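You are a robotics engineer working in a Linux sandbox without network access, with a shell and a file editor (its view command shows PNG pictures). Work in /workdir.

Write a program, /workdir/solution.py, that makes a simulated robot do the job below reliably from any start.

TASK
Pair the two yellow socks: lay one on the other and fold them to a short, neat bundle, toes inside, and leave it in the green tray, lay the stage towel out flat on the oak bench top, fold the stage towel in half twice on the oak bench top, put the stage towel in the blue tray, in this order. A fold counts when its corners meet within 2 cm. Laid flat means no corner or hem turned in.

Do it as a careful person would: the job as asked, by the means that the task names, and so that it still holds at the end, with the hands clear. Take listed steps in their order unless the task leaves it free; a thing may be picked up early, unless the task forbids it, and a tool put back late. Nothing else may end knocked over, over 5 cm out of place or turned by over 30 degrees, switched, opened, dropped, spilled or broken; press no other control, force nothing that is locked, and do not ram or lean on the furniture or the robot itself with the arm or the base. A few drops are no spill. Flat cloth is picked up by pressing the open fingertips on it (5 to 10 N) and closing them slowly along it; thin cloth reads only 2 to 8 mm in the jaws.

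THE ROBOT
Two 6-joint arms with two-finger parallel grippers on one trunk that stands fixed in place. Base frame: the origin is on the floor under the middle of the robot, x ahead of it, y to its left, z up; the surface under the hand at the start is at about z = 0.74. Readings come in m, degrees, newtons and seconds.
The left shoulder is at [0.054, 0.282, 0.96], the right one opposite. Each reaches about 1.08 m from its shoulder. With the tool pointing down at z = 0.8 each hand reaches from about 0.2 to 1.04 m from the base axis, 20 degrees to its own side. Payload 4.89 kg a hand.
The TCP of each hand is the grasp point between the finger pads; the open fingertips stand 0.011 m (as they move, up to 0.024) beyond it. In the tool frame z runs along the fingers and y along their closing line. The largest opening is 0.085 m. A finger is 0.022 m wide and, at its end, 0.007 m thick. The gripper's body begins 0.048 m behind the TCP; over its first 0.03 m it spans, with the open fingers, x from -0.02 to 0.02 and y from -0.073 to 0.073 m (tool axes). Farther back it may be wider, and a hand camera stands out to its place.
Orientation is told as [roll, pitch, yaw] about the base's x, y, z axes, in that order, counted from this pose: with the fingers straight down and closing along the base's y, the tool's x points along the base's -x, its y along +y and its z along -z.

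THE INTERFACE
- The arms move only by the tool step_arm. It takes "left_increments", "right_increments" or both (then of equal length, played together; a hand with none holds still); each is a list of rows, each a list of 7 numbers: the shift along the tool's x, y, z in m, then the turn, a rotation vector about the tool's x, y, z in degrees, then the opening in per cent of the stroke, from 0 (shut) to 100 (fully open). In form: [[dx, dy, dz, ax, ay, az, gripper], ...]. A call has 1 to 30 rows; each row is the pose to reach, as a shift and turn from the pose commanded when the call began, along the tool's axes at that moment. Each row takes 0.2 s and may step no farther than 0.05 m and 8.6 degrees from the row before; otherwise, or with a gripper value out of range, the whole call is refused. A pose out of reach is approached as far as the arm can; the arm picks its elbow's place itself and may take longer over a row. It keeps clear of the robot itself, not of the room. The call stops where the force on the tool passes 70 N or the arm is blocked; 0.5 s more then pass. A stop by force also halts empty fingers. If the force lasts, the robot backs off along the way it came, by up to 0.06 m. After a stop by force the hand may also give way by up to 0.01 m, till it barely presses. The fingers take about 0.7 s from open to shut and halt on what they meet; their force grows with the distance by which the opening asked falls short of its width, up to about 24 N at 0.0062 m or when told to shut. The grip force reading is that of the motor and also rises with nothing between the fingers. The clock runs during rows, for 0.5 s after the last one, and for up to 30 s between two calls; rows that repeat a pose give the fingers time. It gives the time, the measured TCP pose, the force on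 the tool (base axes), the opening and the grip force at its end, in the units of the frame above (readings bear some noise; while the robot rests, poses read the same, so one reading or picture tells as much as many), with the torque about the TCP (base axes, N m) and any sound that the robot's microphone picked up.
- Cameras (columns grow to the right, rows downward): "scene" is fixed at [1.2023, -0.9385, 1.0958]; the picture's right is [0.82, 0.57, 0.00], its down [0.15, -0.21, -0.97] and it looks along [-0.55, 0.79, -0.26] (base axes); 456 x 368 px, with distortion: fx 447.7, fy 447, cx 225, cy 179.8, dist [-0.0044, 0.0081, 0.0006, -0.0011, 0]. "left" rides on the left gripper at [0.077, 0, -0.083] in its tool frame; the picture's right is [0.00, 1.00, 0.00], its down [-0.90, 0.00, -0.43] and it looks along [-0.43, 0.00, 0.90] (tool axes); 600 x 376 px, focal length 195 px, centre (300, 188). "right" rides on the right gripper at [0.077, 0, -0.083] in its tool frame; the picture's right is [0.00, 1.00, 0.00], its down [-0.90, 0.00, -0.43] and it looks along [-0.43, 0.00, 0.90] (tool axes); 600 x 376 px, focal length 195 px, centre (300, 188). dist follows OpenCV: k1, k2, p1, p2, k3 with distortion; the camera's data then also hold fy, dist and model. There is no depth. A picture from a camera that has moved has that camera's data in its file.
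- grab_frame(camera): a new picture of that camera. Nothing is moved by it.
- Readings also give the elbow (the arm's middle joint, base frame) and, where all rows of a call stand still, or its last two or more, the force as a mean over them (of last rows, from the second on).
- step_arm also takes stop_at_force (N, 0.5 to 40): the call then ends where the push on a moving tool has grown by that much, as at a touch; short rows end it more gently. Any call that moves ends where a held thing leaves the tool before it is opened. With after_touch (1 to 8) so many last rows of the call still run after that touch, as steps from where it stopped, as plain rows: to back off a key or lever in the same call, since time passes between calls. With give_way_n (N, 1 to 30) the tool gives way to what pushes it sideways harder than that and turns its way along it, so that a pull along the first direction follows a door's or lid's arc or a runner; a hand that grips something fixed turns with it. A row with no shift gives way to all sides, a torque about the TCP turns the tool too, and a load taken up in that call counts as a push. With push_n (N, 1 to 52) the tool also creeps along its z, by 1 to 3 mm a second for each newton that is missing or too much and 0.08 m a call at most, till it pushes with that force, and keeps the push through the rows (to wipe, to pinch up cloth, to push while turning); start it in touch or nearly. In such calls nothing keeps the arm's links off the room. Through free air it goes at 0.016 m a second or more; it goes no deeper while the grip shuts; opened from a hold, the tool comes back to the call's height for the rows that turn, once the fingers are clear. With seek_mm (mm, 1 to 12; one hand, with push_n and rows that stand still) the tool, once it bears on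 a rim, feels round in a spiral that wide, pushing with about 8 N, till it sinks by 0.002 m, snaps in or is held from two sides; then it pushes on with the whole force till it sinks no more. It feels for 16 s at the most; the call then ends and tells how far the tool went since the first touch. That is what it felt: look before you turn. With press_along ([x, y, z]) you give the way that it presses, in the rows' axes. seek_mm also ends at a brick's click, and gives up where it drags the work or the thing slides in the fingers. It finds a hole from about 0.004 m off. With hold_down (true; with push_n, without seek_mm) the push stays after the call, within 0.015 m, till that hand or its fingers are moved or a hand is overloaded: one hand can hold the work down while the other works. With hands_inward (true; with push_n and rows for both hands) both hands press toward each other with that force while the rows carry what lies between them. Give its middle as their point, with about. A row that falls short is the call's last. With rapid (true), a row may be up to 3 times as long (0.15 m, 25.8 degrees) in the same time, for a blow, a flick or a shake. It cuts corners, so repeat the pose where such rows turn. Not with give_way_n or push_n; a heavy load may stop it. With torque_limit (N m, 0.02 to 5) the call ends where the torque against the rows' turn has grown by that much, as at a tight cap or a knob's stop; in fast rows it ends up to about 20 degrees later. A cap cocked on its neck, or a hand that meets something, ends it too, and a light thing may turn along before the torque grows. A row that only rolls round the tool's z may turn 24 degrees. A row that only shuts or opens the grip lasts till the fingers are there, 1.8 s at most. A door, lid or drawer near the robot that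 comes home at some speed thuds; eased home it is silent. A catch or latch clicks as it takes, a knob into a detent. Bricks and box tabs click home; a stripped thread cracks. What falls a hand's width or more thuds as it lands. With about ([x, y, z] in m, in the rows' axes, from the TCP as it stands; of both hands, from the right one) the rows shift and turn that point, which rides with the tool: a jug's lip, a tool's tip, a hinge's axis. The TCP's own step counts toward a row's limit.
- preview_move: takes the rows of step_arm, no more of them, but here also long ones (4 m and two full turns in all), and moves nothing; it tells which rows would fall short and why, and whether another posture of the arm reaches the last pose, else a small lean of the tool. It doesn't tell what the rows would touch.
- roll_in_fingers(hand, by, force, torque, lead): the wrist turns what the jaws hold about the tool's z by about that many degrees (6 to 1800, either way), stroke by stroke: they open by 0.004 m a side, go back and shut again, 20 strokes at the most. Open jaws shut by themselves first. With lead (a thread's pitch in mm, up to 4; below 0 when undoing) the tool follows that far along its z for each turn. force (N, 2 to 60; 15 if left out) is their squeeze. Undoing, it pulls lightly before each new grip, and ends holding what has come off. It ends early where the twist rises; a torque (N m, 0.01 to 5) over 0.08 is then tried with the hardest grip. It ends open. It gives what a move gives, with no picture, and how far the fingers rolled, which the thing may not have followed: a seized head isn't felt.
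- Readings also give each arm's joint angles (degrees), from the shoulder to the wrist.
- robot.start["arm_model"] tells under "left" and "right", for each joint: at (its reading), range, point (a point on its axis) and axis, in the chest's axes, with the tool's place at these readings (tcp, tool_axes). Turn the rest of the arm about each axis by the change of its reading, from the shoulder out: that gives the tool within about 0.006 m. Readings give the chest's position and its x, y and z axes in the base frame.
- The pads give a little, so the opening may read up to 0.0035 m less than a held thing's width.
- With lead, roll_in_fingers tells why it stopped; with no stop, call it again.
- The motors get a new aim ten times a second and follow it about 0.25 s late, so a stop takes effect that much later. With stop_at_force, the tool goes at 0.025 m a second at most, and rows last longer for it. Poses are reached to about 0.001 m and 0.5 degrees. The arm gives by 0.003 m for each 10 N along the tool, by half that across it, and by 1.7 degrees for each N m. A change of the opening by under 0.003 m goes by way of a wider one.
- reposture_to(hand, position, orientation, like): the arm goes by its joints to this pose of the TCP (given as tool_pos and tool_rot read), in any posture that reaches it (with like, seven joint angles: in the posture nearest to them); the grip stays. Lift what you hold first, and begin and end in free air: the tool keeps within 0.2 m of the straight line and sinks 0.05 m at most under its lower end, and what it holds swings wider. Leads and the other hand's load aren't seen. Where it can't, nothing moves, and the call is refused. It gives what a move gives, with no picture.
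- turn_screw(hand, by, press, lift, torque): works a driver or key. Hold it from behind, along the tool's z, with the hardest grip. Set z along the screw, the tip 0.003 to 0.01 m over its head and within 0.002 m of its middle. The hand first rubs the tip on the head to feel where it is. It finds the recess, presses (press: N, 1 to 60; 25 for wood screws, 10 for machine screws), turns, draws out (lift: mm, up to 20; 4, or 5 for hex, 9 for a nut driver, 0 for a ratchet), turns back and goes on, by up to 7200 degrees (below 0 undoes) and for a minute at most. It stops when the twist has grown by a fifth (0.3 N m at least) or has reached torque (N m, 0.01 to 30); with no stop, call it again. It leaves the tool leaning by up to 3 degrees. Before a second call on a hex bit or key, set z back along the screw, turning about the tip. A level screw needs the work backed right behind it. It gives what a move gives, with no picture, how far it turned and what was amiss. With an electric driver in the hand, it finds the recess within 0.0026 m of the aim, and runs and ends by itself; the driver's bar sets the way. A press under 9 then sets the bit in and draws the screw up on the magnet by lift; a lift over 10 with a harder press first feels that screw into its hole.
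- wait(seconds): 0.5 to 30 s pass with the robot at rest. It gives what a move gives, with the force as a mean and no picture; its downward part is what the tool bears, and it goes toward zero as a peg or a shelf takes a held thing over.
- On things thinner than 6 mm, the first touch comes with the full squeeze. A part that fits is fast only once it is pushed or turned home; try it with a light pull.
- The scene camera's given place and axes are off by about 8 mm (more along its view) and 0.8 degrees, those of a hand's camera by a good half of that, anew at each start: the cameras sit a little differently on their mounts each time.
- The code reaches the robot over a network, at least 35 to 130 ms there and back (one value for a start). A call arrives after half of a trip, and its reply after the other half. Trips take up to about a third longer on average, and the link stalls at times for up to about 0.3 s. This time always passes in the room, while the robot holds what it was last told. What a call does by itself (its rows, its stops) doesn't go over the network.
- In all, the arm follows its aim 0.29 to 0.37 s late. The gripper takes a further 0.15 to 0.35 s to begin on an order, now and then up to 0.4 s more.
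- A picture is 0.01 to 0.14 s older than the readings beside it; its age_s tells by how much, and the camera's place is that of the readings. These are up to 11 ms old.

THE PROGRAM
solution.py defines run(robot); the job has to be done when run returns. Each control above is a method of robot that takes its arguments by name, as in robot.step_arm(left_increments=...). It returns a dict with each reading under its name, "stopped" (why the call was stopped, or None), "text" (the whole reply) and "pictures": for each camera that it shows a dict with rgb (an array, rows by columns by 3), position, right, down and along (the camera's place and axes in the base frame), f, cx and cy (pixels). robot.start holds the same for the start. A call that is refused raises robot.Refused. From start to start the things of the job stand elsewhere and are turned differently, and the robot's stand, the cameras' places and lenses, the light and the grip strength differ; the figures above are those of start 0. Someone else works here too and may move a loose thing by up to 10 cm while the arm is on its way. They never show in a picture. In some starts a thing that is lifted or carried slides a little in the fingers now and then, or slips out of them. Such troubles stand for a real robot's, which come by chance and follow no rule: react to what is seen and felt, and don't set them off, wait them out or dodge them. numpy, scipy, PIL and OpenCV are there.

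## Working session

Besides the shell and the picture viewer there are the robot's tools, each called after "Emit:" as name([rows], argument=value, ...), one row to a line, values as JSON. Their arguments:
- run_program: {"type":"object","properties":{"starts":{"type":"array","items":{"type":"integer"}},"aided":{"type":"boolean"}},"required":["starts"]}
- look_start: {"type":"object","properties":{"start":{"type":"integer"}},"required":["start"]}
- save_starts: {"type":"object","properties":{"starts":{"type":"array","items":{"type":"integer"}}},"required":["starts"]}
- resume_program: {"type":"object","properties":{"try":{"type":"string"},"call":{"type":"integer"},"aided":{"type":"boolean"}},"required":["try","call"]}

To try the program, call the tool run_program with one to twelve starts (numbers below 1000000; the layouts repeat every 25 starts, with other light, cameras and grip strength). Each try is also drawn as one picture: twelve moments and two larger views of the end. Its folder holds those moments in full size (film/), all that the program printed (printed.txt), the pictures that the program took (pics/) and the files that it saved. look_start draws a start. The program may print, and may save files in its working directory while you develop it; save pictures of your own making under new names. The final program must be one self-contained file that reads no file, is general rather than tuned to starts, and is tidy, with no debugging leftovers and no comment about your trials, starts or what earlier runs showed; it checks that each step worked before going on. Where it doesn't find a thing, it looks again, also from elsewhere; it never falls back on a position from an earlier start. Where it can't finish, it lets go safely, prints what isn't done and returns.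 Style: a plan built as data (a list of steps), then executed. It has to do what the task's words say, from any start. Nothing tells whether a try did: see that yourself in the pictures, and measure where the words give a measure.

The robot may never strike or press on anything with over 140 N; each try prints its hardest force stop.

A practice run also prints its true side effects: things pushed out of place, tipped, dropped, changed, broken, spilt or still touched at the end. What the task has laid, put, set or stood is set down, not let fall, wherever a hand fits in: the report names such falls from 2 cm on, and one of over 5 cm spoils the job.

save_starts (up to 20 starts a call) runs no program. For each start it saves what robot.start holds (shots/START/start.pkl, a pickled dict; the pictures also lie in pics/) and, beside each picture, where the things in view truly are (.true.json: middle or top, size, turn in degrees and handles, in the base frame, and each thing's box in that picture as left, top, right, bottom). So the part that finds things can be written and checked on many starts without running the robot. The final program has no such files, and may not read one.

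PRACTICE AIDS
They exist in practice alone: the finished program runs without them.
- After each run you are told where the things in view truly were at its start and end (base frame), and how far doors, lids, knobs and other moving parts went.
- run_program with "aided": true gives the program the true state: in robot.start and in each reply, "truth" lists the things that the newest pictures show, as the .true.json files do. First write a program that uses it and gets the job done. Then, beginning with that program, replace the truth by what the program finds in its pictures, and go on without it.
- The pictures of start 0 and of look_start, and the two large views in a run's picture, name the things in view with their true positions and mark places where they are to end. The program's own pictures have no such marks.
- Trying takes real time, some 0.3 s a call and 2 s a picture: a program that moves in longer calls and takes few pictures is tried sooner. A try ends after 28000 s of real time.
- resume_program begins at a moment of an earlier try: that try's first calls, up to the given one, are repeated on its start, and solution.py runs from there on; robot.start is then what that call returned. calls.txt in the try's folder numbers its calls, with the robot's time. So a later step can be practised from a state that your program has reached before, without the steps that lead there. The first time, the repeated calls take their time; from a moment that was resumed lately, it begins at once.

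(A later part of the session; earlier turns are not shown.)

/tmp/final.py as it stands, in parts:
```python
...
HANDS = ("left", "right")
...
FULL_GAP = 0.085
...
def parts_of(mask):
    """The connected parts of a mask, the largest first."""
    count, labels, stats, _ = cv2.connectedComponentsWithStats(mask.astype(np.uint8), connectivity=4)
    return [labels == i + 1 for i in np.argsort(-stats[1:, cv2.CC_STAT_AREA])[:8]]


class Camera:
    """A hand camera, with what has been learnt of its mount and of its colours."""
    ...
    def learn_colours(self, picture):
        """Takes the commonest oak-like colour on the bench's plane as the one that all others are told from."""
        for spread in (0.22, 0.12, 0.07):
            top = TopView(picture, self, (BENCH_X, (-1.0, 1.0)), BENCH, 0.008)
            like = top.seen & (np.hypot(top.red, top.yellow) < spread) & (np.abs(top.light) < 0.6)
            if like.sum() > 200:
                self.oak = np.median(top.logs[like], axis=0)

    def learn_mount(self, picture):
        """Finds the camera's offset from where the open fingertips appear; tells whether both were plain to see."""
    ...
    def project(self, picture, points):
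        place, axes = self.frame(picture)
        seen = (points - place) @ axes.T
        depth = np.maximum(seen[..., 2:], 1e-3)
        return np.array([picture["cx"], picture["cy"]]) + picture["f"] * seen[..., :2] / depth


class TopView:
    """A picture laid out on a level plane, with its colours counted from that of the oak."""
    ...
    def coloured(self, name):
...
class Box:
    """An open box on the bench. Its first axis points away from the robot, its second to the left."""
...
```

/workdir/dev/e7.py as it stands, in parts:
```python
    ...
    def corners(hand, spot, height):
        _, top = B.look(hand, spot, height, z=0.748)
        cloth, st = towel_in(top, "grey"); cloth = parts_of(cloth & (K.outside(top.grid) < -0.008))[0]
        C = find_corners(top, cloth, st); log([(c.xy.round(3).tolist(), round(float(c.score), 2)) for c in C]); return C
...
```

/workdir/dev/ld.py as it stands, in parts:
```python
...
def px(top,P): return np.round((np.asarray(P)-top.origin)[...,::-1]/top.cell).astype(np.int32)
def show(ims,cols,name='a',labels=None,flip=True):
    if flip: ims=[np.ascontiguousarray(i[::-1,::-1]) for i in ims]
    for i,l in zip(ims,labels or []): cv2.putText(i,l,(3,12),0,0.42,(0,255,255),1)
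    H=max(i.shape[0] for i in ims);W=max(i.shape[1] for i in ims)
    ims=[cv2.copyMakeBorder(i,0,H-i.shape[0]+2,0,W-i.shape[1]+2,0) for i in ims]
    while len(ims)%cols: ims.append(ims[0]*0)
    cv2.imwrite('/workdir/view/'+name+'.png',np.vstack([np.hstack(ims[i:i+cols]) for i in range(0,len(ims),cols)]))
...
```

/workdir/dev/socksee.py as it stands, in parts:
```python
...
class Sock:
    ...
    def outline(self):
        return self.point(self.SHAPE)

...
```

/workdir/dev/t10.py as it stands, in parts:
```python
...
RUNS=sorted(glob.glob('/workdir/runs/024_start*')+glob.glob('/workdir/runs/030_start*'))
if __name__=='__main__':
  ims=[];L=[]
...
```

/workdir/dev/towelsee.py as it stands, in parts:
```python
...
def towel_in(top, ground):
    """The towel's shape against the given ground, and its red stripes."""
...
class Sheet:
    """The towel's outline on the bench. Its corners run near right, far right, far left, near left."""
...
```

```bash
cd /workdir; md5sum solution.py; cp solution.py dev/old/solution_049.py; for d in runs/049_*; do echo "$d: $(ls $d/pics/*.png | wc -l) pics; printed: $(cat $d/printed.txt | tr '\n' '|')"; done; ls runs/049_start215 runs/049_start215/pics runs/049_start215/film; cat dev/ld.py; cat dev/cv.py; cat runs/049_start215/calls.txt | cut -c1-90 | grep -n grab
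```

```text
3841aaef879d72edc65ab73128335867  solution.py
runs/049_start215: 48 pics; printed: 
runs/049_start216: 49 pics; printed: 
runs/049_start217: 48 pics; printed: 
runs/049_start218: 50 pics; printed: 
runs/049_start219: 48 pics; printed: 
runs/049_start220: 48 pics; printed: 
runs/049_start221: 49 pics; printed: 
runs/049_start222: 48 pics; printed: 
runs/049_start223: 48 pics; printed: 
runs/049_start224: 50 pics; printed: 
runs/049_start229: 48 pics; printed: 
runs/049_start231: 48 pics; printed: 
runs/049_start215:
calls.txt
film
film.png
pics
printed.txt
solution.py

runs/049_start215/film:
00_0s.png
01_20s.png
02_33s.png
03_57s.png
04_75s.png
05_97s.png
06_113s.png
07_139s.png
08_165s.png
09_194s.png
10_219s.png
11_249s.png

runs/049_start215/pics:
000_left.json
000_left.png
000_right.json
000_right.png
000_scene.json
000_scene.png
002_left.json
002_left.png
003_right.json
003_right.png
006_left.json
006_left.png
008_right.json
008_right.png
011_right.json
011_right.png
013_right.json
013_right.png
015_right.json
015_right.png
018_right.json
018_right.png
030_right.json
030_right.png
032_right.json
032_right.png
041_right.json
041_right.png
043_right.json
043_right.png
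053_right.json
053_right.png
055_right.json
055_right.png
061_right.json
061_right.png
068_right.json
068_right.png
070_left.json
070_left.png
072_left.json
072_left.png
075_left.json
075_left.png
080_right.json
080_right.png
091_right.json
091_right.png
093_left.json
093_left.png
094_right.json
094_right.png
100_left.json
100_left.png
101_right.json
101_right.png
104_left.json
104_left.png
105_right.json
105_right.png
112_right.json
112_right.png
114_left.json
114_left.png
115_right.json
115_right.png
121_left.json
121_left.png
122_right.json
122_right.png
125_left.json
125_left.png
126_right.json
126_right.png
128_left.json
128_left.png
129_right.json
129_right.png
136_right.json
136_right.png
138_right.json
138_right.png
141_right.json
141_right.png
147_right.json
147_right.png
149_right.json
149_right.png
151_right.json
151_right.png
153_right.json
153_right.png
159_right.json
159_right.png
165_right.json
165_right.png
import pickle,glob,sys
def log(*a): pass
exec(''.join(open('/workdir/dev/'+f).read() for f in ['head.py','motion.py','vision.py','socksee.py','towelsee.py','prim.py','job.py']))
def get(f):
    p=pickle.load(open(f,'rb')); c=Camera(); c.shift=p.get('shift',c.shift); c.oak=p.get('oak',c.oak); return p,c
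def files(*g): return [f for a in g for f in sorted(glob.glob('/workdir/runs/'+a))]
def pic(top): return np.ascontiguousarray((np.exp(top.logs)-8).clip(0,255).astype(np.uint8)[...,::-1])
def gray(v,lo,hi): return cv2.cvtColor((np.clip((v-lo)/(hi-lo),0,1)*255).astype(np.uint8),cv2.COLOR_GRAY2BGR)
def px(top,P): return np.round((np.asarray(P)-top.origin)[...,::-1]/top.cell).astype(np.int32)
def show(ims,cols,name='a',labels=None,flip=True):
    if flip: ims=[np.ascontiguousarray(i[::-1,::-1]) for i in ims]
    for i,l in zip(ims,labels or []): cv2.putText(i,l,(3,12),0,0.42,(0,255,255),1)
    H=max(i.shape[0] for i in ims);W=max(i.shape[1] for i in ims)
    ims=[cv2.copyMakeBorder(i,0,H-i.shape[0]+2,0,W-i.shape[1]+2,0) for i in ims]
    while len(ims)%cols: ims.append(ims[0]*0)
    cv2.imwrite('/workdir/view/'+name+'.png',np.vstack([np.hstack(ims[i:i+cols]) for i in range(0,len(ims),cols)]))
def lab(f): return f.split('/')[-2].split('start')[-1]+' '+f.split('/')[-1][1:-4].replace('right','R').replace('left','L')
_files=files
def files(*g):
    out=[]
    for a in g:
        if ':' in a:
            d,tags=a.split(':')
            for r in sorted(glob.glob('/workdir/runs/'+d)):
                for t in tags.split(','):
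                    k=-1
                    if '@' in t: t,k=t.split('@'); k=int(k)
                    out+=sorted(glob.glob(r+'/v*'+t+'*.pkl'))[k:][:1]
        else: out+=_files(a)
    return out
# cv.py out cols half cell z globs : top views centred on the cloth
exec(open('/workdir/dev/ld.py').read())
out,cols,half,cell,z=sys.argv[1],int(sys.argv[2]),float(sys.argv[3]),float(sys.argv[4]),float(sys.argv[5])
ims=[];L=[]
for f in files(*sys.argv[6:]):
    p,c=get(f); ctr=np.array(p['focus'][0])
    t=TopView(p,c,[(ctr[0]-.2,ctr[0]+.2),(ctr[1]-.2,ctr[1]+.2)],z,.004)
    m=parts_of(towel_in(t,'oak')[0] if 'towel' in f or 'press' in f else t.coloured('sock'))
    if m: g=t.grid[m[0]]; ctr=(g.min(0)+g.max(0))/2
    t=TopView(p,c,[(ctr[0]-half,ctr[0]+half),(ctr[1]-half,ctr[1]+half)],z,cell); im=pic(t)
    im=np.clip(255*(im/np.percentile(im,99.5))**1.7,0,255).astype(np.uint8)
    for x in np.arange(.5,1.2,.05):
        for y in np.arange(-.8,.7,.05): cv2.drawMarker(im,tuple(map(int,px(t,(x,y)))),(255,60,0),0,3)
    ims.append(im); L.append(lab(f)+' %.2f %.2f'%tuple(ctr))
show(ims,cols,out,L)
2:2 2.4 s grab_frame
3:3 2.5 s grab_frame
5:5 6.4 s grab_frame
7:7 10.0 s grab_frame
9:9 11.6 s grab_frame
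11:11 13.3 s grab_frame
13:13 15.9 s grab_frame
15:15 20.2 s grab_frame
24:24 41.3 s grab_frame
26:26 44.5 s grab_frame
33:33 59.2 s grab_frame
35:35 60.9 s grab_frame
42:42 74.6 s grab_frame
44:44 76.0 s grab_frame
49:49 85.5 s grab_frame
54:54 97.0 s grab_frame
56:56 100.0 s grab_frame
58:58 101.2 s grab_frame
60:60 103.1 s grab_frame
64:64 113.1 s grab_frame
72:72 138.7 s grab_frame
74:74 143.0 s grab_frame
75:75 143.1 s grab_frame
80:80 153.7 s grab_frame
81:81 153.8 s grab_frame
83:83 157.2 s grab_frame
84:84 157.2 s grab_frame
90:90 168.7 s grab_frame
92:92 172.7 s grab_frame
93:93 172.8 s grab_frame
98:98 180.7 s grab_frame
99:99 180.8 s grab_frame
101:101 183.8 s grab_frame
102:102 183.9 s grab_frame
104:104 186.3 s grab_frame
105:105 186.3 s grab_frame
111:111 200.7 s grab_frame
113:113 203.9 s grab_frame
115:115 207.2 s grab_frame
120:120 220.4 s grab_frame
122:122 223.1 s grab_frame
124:124 225.7 s grab_frame
126:126 227.3 s grab_frame
131:131 235.2 s grab_frame
136:136 246.8 s grab_frame
```

View /workdir/runs/049_start215/film.png

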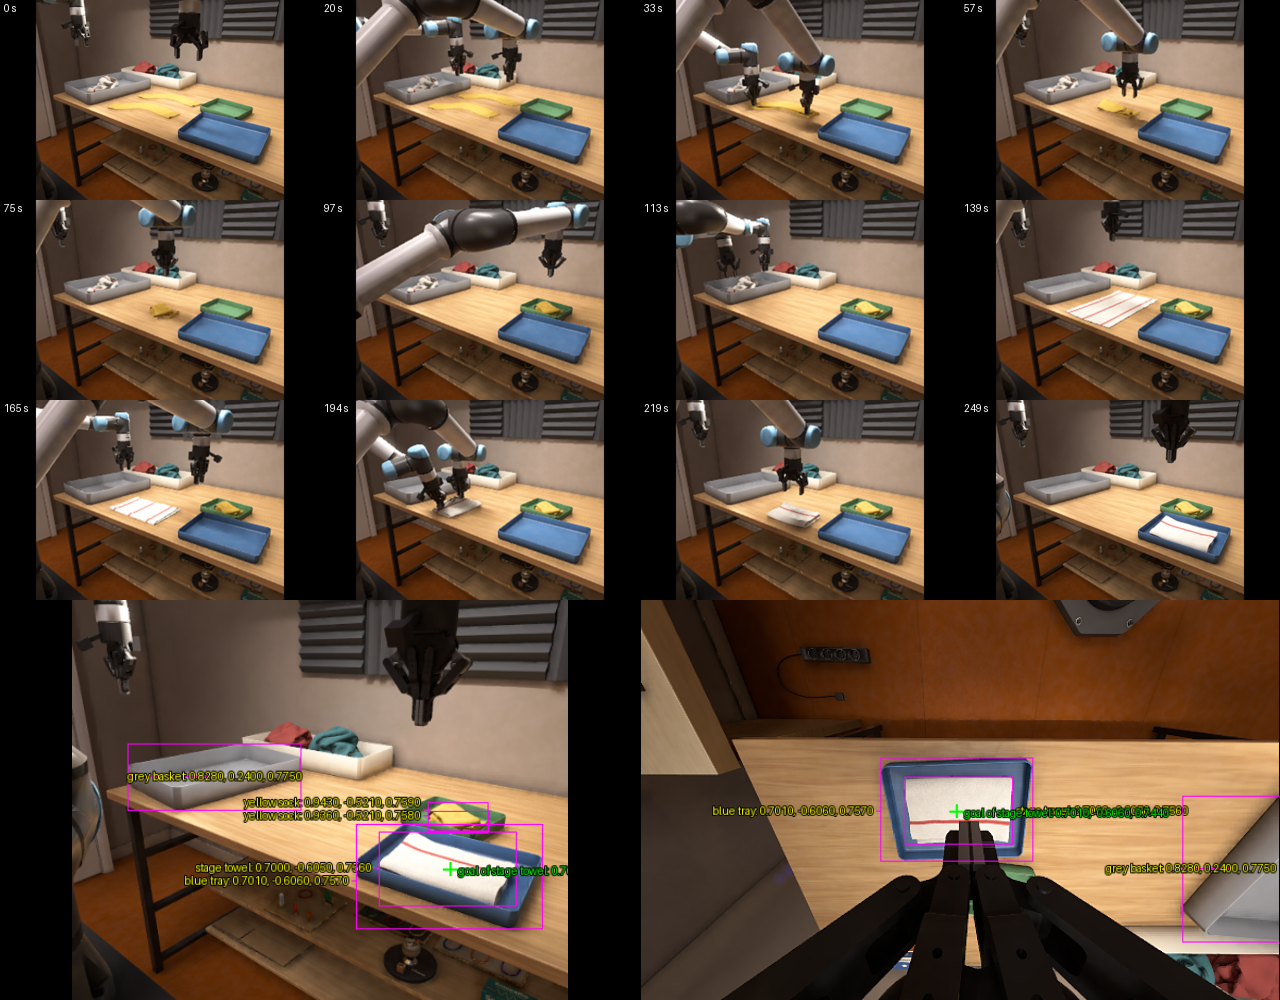

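```bash
cd /workdir; cat runs/049_start215/pics/165_right.json; echo; for d in runs/049_*; do echo $d $(ls $d/pics/*.png | xargs -n1 basename | sed 's/.png//;s/_right/R/;s/_left/L/' | tail -n +4 | tr '\n' ' '); done
```

```text
{"position": [0.6476, -0.6051, 1.0267], "right": [0.0009, 1.0, -0.0], "down": [0.9028, -0.0008, 0.43], "along": [0.43, -0.0004, -0.9028], "f": 195.0, "cx": 300.0, "cy": 188.0, "age_s": 0.101}
runs/049_start215 002L 003R 006L 008R 011R 013R 015R 018R 030R 032R 041R 043R 053R 055R 061R 068R 070L 072L 075L 080R 091R 093L 094R 100L 101R 104L 105R 112R 114L 115R 121L 122R 125L 126R 128L 129R 136R 138R 141R 147R 149R 151R 153R 159R 165R
runs/049_start216 002L 003R 006L 008R 011R 013R 019R 021R 033R 036R 045R 047R 057R 059R 065R 072R 074L 076L 079L 087L 092R 103R 105L 106R 112L 113R 116L 117R 124R 126L 127R 133L 134R 136L 137R 139L 140R 147R 149R 151R 157R 160R 162R 164R 169R 175R
runs/049_start217 002R 003L 006L 008R 011R 013R 016R 029R 031R 040R 042R 051L 054R 060R 067R 069L 071L 074L 082L 088R 099R 102L 103R 109L 110R 112L 113R 120R 122L 123R 129L 130R 132L 133R 136L 137R 143R 146R 148R 154R 156R 158R 160R 166R 172R
runs/049_start218 002R 003L 006L 008R 011R 013R 019R 024R 027R 039R 041L 051R 053R 063R 065R 071R 078R 080L 082L 084L 092L 097R 107R 110L 111R 117L 118R 120L 121R 128R 130L 131R 137L 138R 140L 141R 143L 144R 151R 153R 156R 162R 164R 166R 168R 174R 179R
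runs/049_start219 002R 003L 006L 008R 011R 013R 016R 029R 031L 041R 043R 052R 054R 060R 067R 070L 076L 078L 086L 091R 101R 104L 105R 111L 112R 114L 115R 122R 124L 125R 131L 132R 134L 135R 138L 139R 145L 148R 150L 156R 158R 160R 162R 168R 174R
runs/049_start220 002L 003R 006L 008R 011R 013R 016R 028R 030R 039R 042L 051L 054R 061R 067R 070L 072L 074L 082L 088R 098R 100L 101R 107L 108R 111L 112R 119R 121L 122R 128L 129R 131L 132R 134L 135R 142R 144R 146R 152R 154R 157R 159R 164R 170R
runs/049_start221 002L 003R 006L 008R 011R 013R 015R 018R 031R 033L 043R 045R 054L 057R 063R 070R 072L 074L 077L 082R 092R 095L 096R 102L 103R 105L 106R 113R 118R 120L 121R 127L 128R 130L 131R 133L 134R 142R 144R 146R 152R 154R 156R 158R 164R 170R
runs/049_start222 002L 003R 006L 008R 011R 013R 016R 028R 031R 040R 043L 052L 055R 062R 068R 071L 073L 075L 083L 090R 100R 102L 103R 109L 110R 113L 114R 121R 123L 124R 130L 131R 133L 134R 136L 137R 144R 146R 148R 154R 156R 159R 161R 166R 172R
runs/049_start223 002L 003R 006L 008R 011R 013R 016R 028R 030L 040R 042R 051R 053R 059R 066R 068L 070L 073L 081L 086R 097R 100L 101R 107L 108R 110L 111R 118R 120L 121R 127L 128R 130L 131R 134L 135R 141R 144R 146R 152R 154R 156R 158R 164R 170R
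runs/049_start224 002R 003L 006L 008L 010L 013R 015R 017R 020R 033R 035L 045L 047L 056L 059R 065R 072R 074L 076L 079L 087L 093R 104R 106L 107R 113L 114R 117L 118R 125R 128L 129R 134L 135R 137L 139R 141L 142R 149L 151R 153L 159R 161R 164R 166R 171R 177R
runs/049_start229 002L 003R 006L 008R 011R 013R 016R 028R 030L 040R 042R 051R 053R 059R 066R 068L 070L 073L 081L 086R 097R 100L 101R 107L 108R 110L 111R 118R 120L 121R 127L 128R 130L 131R 134L 135R 142L 144R 146L 152R 155R 157R 159R 164R 170R
runs/049_start231 002R 003L 006L 008R 011R 013R 016R 029R 031L 041R 043R 052R 054R 061R 068R 070L 072L 075L 083L 088R 099R 101L 102R 109L 110R 112L 113R 120R 122L 123R 129L 130R 132L 133R 136L 137R 144R 146R 148R 154R 156R 159R 161R 166R 172R
```

```bash
cd /workdir/dev; cat > fv.py <<'EOF'
# fv.py run what : top views from a final build's pictures
import json,os
exec(open('/workdir/dev/ld.py').read())
def load(f):
    p=json.load(open(f[:-4]+'.json')); p['rgb']=cv2.imread(f)[...,::-1].copy(); p['gap']=0.0; return p
def pics(d): return [f for f in sorted(glob.glob(d+'/pics/*.png')) if '000_' not in f]
def cams(d):
    C={h:Camera() for h in HANDS}; P=pics(d)
    for h in HANDS:
        own=[f for f in P[:8] if h in f]
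        p=load(own[0]); p['gap']=0; C[h].learn_colours(p)
        for f in own[1:]:
            p=load(f); p['gap']=FULL_GAP
            if C[h].learn_mount(p): break
    return C
def hand(f): return 'left' if 'left' in f else 'right'
def locate(f,C,z,kind,r=.2):
    p=load(f); c=C[hand(f)]; pos=np.array(p['position']); al=np.array(p['along'])
    ctr=pos[:2]+al[:2]*0.35*(pos[2]-z)
    t=TopView(p,c,[(max(.56,ctr[0]-r),ctr[0]+r),(ctr[1]-r,ctr[1]+r)],z,.002)
    m=parts_of(towel_in(t,'oak')[0] if kind=='towel' else t.coloured('sock'))[0]
    return p,c,t,m
def render(p,c,win,z,cell,step=.02,g=1.7):
    t=TopView(p,c,win,z,cell)
    sp=c.project(p,np.dstack([t.grid,np.full(t.grid.shape[:2],z)])).astype(np.float32)
    im=cv2.remap(p['rgb'][...,::-1].copy(),sp[...,0],sp[...,1],cv2.INTER_CUBIC).astype(float)
    im=np.clip(255*(im/np.percentile(im,99.7)).clip(0,2)**g,0,255).astype(np.uint8)
    for x in np.arange(win[0][0],win[0][1],step):
        for y in np.arange(win[1][0],win[1][1],step): cv2.circle(im,tuple(map(int,px(t,(x,y)))),1,(255,60,0),-1)
    return im
if __name__=='__main__':
    run,what=sys.argv[1:3]; ims=[];L=[]
    for d in sorted(glob.glob('/workdir/runs/'+run)):
        P=pics(d); C=cams(d); s=d.split('start')[-1]
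        if what in('tray','quart','turned','traycorner','quartcorner'):
            f,z={'tray':(P[-1],.757),'quart':(P[-9],.75),'turned':(P[-6],.75)}[what.replace('corner','')]
            p,c,t,m=locate(f,C,z,'towel',.17); sh=Sheet(t,m); print(s,os.path.basename(f),(sh.size*1000).round(),(sh.sides*1000).round())
            ctr=sh.centre
            if 'corner' in what:
                k=sh.corners[1] if what=='traycorner' else sh.corners[2]
                ims.append(render(p,c,[(k[0]-.06,k[0]+.03),(k[1]-.03,k[1]+.06) if what=='traycorner' else (k[1]-.06,k[1]+.03)],z,.00028,.01))
            else:
                a,b=(.13,.1) if what=='quart' else (.1,.13)
                ims.append(render(p,c,[(ctr[0]-a,ctr[0]+a),(ctr[1]-b,ctr[1]+b)],z,.00065,.02))
        if what=='bundle':
            i=max(i for i,f in enumerate(P[:24]) if 'right' in f and i>10 and json.load(open(f[:-4]+'.json'))['position'][1]<-.25)
            f=P[i]; p,c,t,m=locate(f,C,.765,'sock',.17); b=Box(t.outline(m),0); ctr=b.centre; print(s,os.path.basename(f),(b.half*2000).round())
            ims.append(render(p,c,[(ctr[0]-.1,ctr[0]+.1),(ctr[1]-.11,ctr[1]+.11)],.765,.00065,.05,1.3))
        if what in('flat','half'):
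            i=next(i for i,f in enumerate(P) if i>18 and abs(json.load(open(f[:-4]+'.json'))['right'][0])>.8 and json.load(open(f[:-4]+'.json'))['position'][2]>1.1)
            f=P[i+(7 if what=='half' else 0)]; z=.743 if what=='flat' else .747
            p,c,t,m=locate(f,C,z,'towel',.3); sh=Sheet(t,m); ctr=sh.centre; print(s,os.path.basename(f),(sh.size*1000).round(),(sh.sides*1000).round(),round(sh.area,4))
            a=.245 if what=='flat' else .135
            ims.append(render(p,c,[(ctr[0]-a,ctr[0]+a),(ctr[1]-.175,ctr[1]+.175)],z,.0011 if what=='flat' else .0008,.05))
        L.append(s)
    show(ims,4,what,L)
EOF
for w in flat half quart tray bundle traycorner quartcorner; do echo == $w; python3 fv.py '049_*' $w; done
```

```text
== flat
215 091_right.png [448. 296.] [438. 292. 432. 297.] 0.1279
216 103_right.png [443. 297.] [434. 291. 428. 297.] 0.1262
217 099_right.png [447. 297.] [436. 287. 431. 296.] 0.1283
218 107_right.png [445. 297.] [436. 292. 432. 296.] 0.1278
219 101_right.png [448. 295.] [437. 292. 430. 293.] 0.1275
220 098_right.png [441. 298.] [435. 289. 425. 297.] 0.1248
221 092_right.png [445. 298.] [433. 297. 436. 293.] 0.1283
222 100_right.png [443. 296.] [438. 295. 426. 295.] 0.1259
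223 097_right.png [445. 297.] [435. 296. 429. 296.] 0.1275
224 104_right.png [445. 299.] [439. 296. 432. 297.] 0.13
229 097_right.png [443. 297.] [437. 289. 429. 297.] 0.1259
231 099_right.png [443. 299.] [439. 298. 429. 295.] 0.1276
== half
215 112_right.png [218. 306.] [215. 306. 213. 307.] 0.0659
216 124_right.png [220. 311.] [223. 311. 211. 302.] 0.0652
217 120_right.png [218. 308.] [216. 304. 218. 307.] 0.0651
218 128_right.png [217. 305.] [218. 306. 219. 306.] 0.0656
219 122_right.png [217. 311.] [217. 311. 214. 303.] 0.0653
220 119_right.png [219. 304.] [214. 302. 218. 305.] 0.0645
221 113_right.png [218. 307.] [211. 303. 217. 304.] 0.065
222 121_right.png [220. 307.] [218. 306. 213. 303.] 0.0654
223 118_right.png [217. 311.] [212. 305. 217. 309.] 0.0651
224 125_right.png [218. 308.] [212. 307. 211. 307.] 0.0659
229 118_right.png [218. 306.] [216. 305. 217. 304.] 0.0651
231 120_right.png [221. 311.] [213. 308. 217. 309.] 0.066
== quart
215 136_right.png [226. 160.] [226. 161. 219. 151.]
216 147_right.png [228. 164.] [226. 164. 223. 146.]
217 143_right.png [225. 160.] [228. 159. 214. 144.]
218 151_right.png [228. 161.] [226. 160. 223. 148.]
219 145_left.png [231. 158.] [234. 156. 220. 150.]
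220 142_right.png [230. 152.] [229. 152. 222. 151.]
221 142_right.png [231. 154.] [228. 154. 221. 145.]
222 144_right.png [226. 156.] [222. 157. 222. 147.]
223 141_right.png [224. 160.] [222. 159. 221. 147.]
224 149_left.png [236. 164.] [235. 162. 227. 152.]
229 142_left.png [231. 159.] [226. 160. 222. 150.]
231 144_right.png [231. 159.] [225. 157. 231. 148.]
== tray
215 165_right.png [176. 253.] [162. 222. 176. 247.]
216 175_right.png [167. 230.] [164. 228. 146. 225.]
217 172_right.png [158. 230.] [160. 225. 150. 229.]
218 179_right.png [175. 238.] [160. 229. 176. 229.]
219 174_right.png [157. 231.] [152. 224. 151. 229.]
220 170_right.png [161. 231.] [150. 228. 152. 231.]
221 170_right.png [162. 230.] [151. 229. 147. 230.]
222 172_right.png [156. 228.] [156. 226. 145. 224.]
223 170_right.png [161. 228.] [156. 228. 146. 227.]
224 177_right.png [167. 239.] [153. 232. 157. 234.]
229 170_right.png [165. 232.] [158. 227. 155. 229.]
231 172_right.png [162. 226.] [156. 226. 146. 225.]
== bundle
== traycorner
215 165_right.png [176. 253.] [162. 222. 176. 247.]
216 175_right.png [167. 230.] [164. 228. 146. 225.]
217 172_right.png [158. 230.] [160. 225. 150. 229.]
218 179_right.png [175. 238.] [160. 229. 176. 229.]
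219 174_right.png [157. 231.] [152. 224. 151. 229.]
220 170_right.png [161. 231.] [150. 228. 152. 231.]
221 170_right.png [162. 230.] [151. 229. 147. 230.]
222 172_right.png [156. 228.] [156. 226. 145. 224.]
223 170_right.png [161. 228.] [156. 228. 146. 227.]
224 177_right.png [167. 239.] [153. 232. 157. 234.]
229 170_right.png [165. 232.] [158. 227. 155. 229.]
231 172_right.png [162. 226.] [156. 226. 146. 225.]
== quartcorner
215 136_right.png [226. 160.] [226. 161. 219. 151.]
216 147_right.png [228. 164.] [226. 164. 223. 146.]
217 143_right.png [225. 160.] [228. 159. 214. 144.]
218 151_right.png [228. 161.] [226. 160. 223. 148.]
219 145_left.png [231. 158.] [234. 156. 220. 150.]
220 142_right.png [230. 152.] [229. 152. 222. 151.]
221 142_right.png [231. 154.] [228. 154. 221. 145.]
222 144_right.png [226. 156.] [222. 157. 222. 147.]
223 141_right.png [224. 160.] [222. 159. 221. 147.]
224 149_left.png [236. 164.] [235. 162. 227. 152.]
229 142_left.png [231. 159.] [226. 160. 222. 150.]
231 144_right.png [231. 159.] [225. 157. 231. 148.]
Traceback (most recent call last):
  File "/workdir/dev/fv.py", line 47, in <module>
    f=P[i]; p,c,t,m=locate(f,C,.765,'sock',.17); b=Box(t.outline(m),0); ctr=b.centre; print(s,os.path.basename(f),(b.half*2000).round())
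                    ~~~~~~^^^^^^^^^^^^^^^^^^^^^
  File "/workdir/dev/fv.py", line 21, in locate
    m=parts_of(towel_in(t,'oak')[0] if kind=='towel' else t.coloured('sock'))[0]
      ~~~~~~~~~~~~~~~~~~~~~~~~~~~~~~~~~~~~~~~~~~~~~~~~~~~~~~~~~~~~~~~~~~~~~~~^^^
IndexError: list index out of range
```

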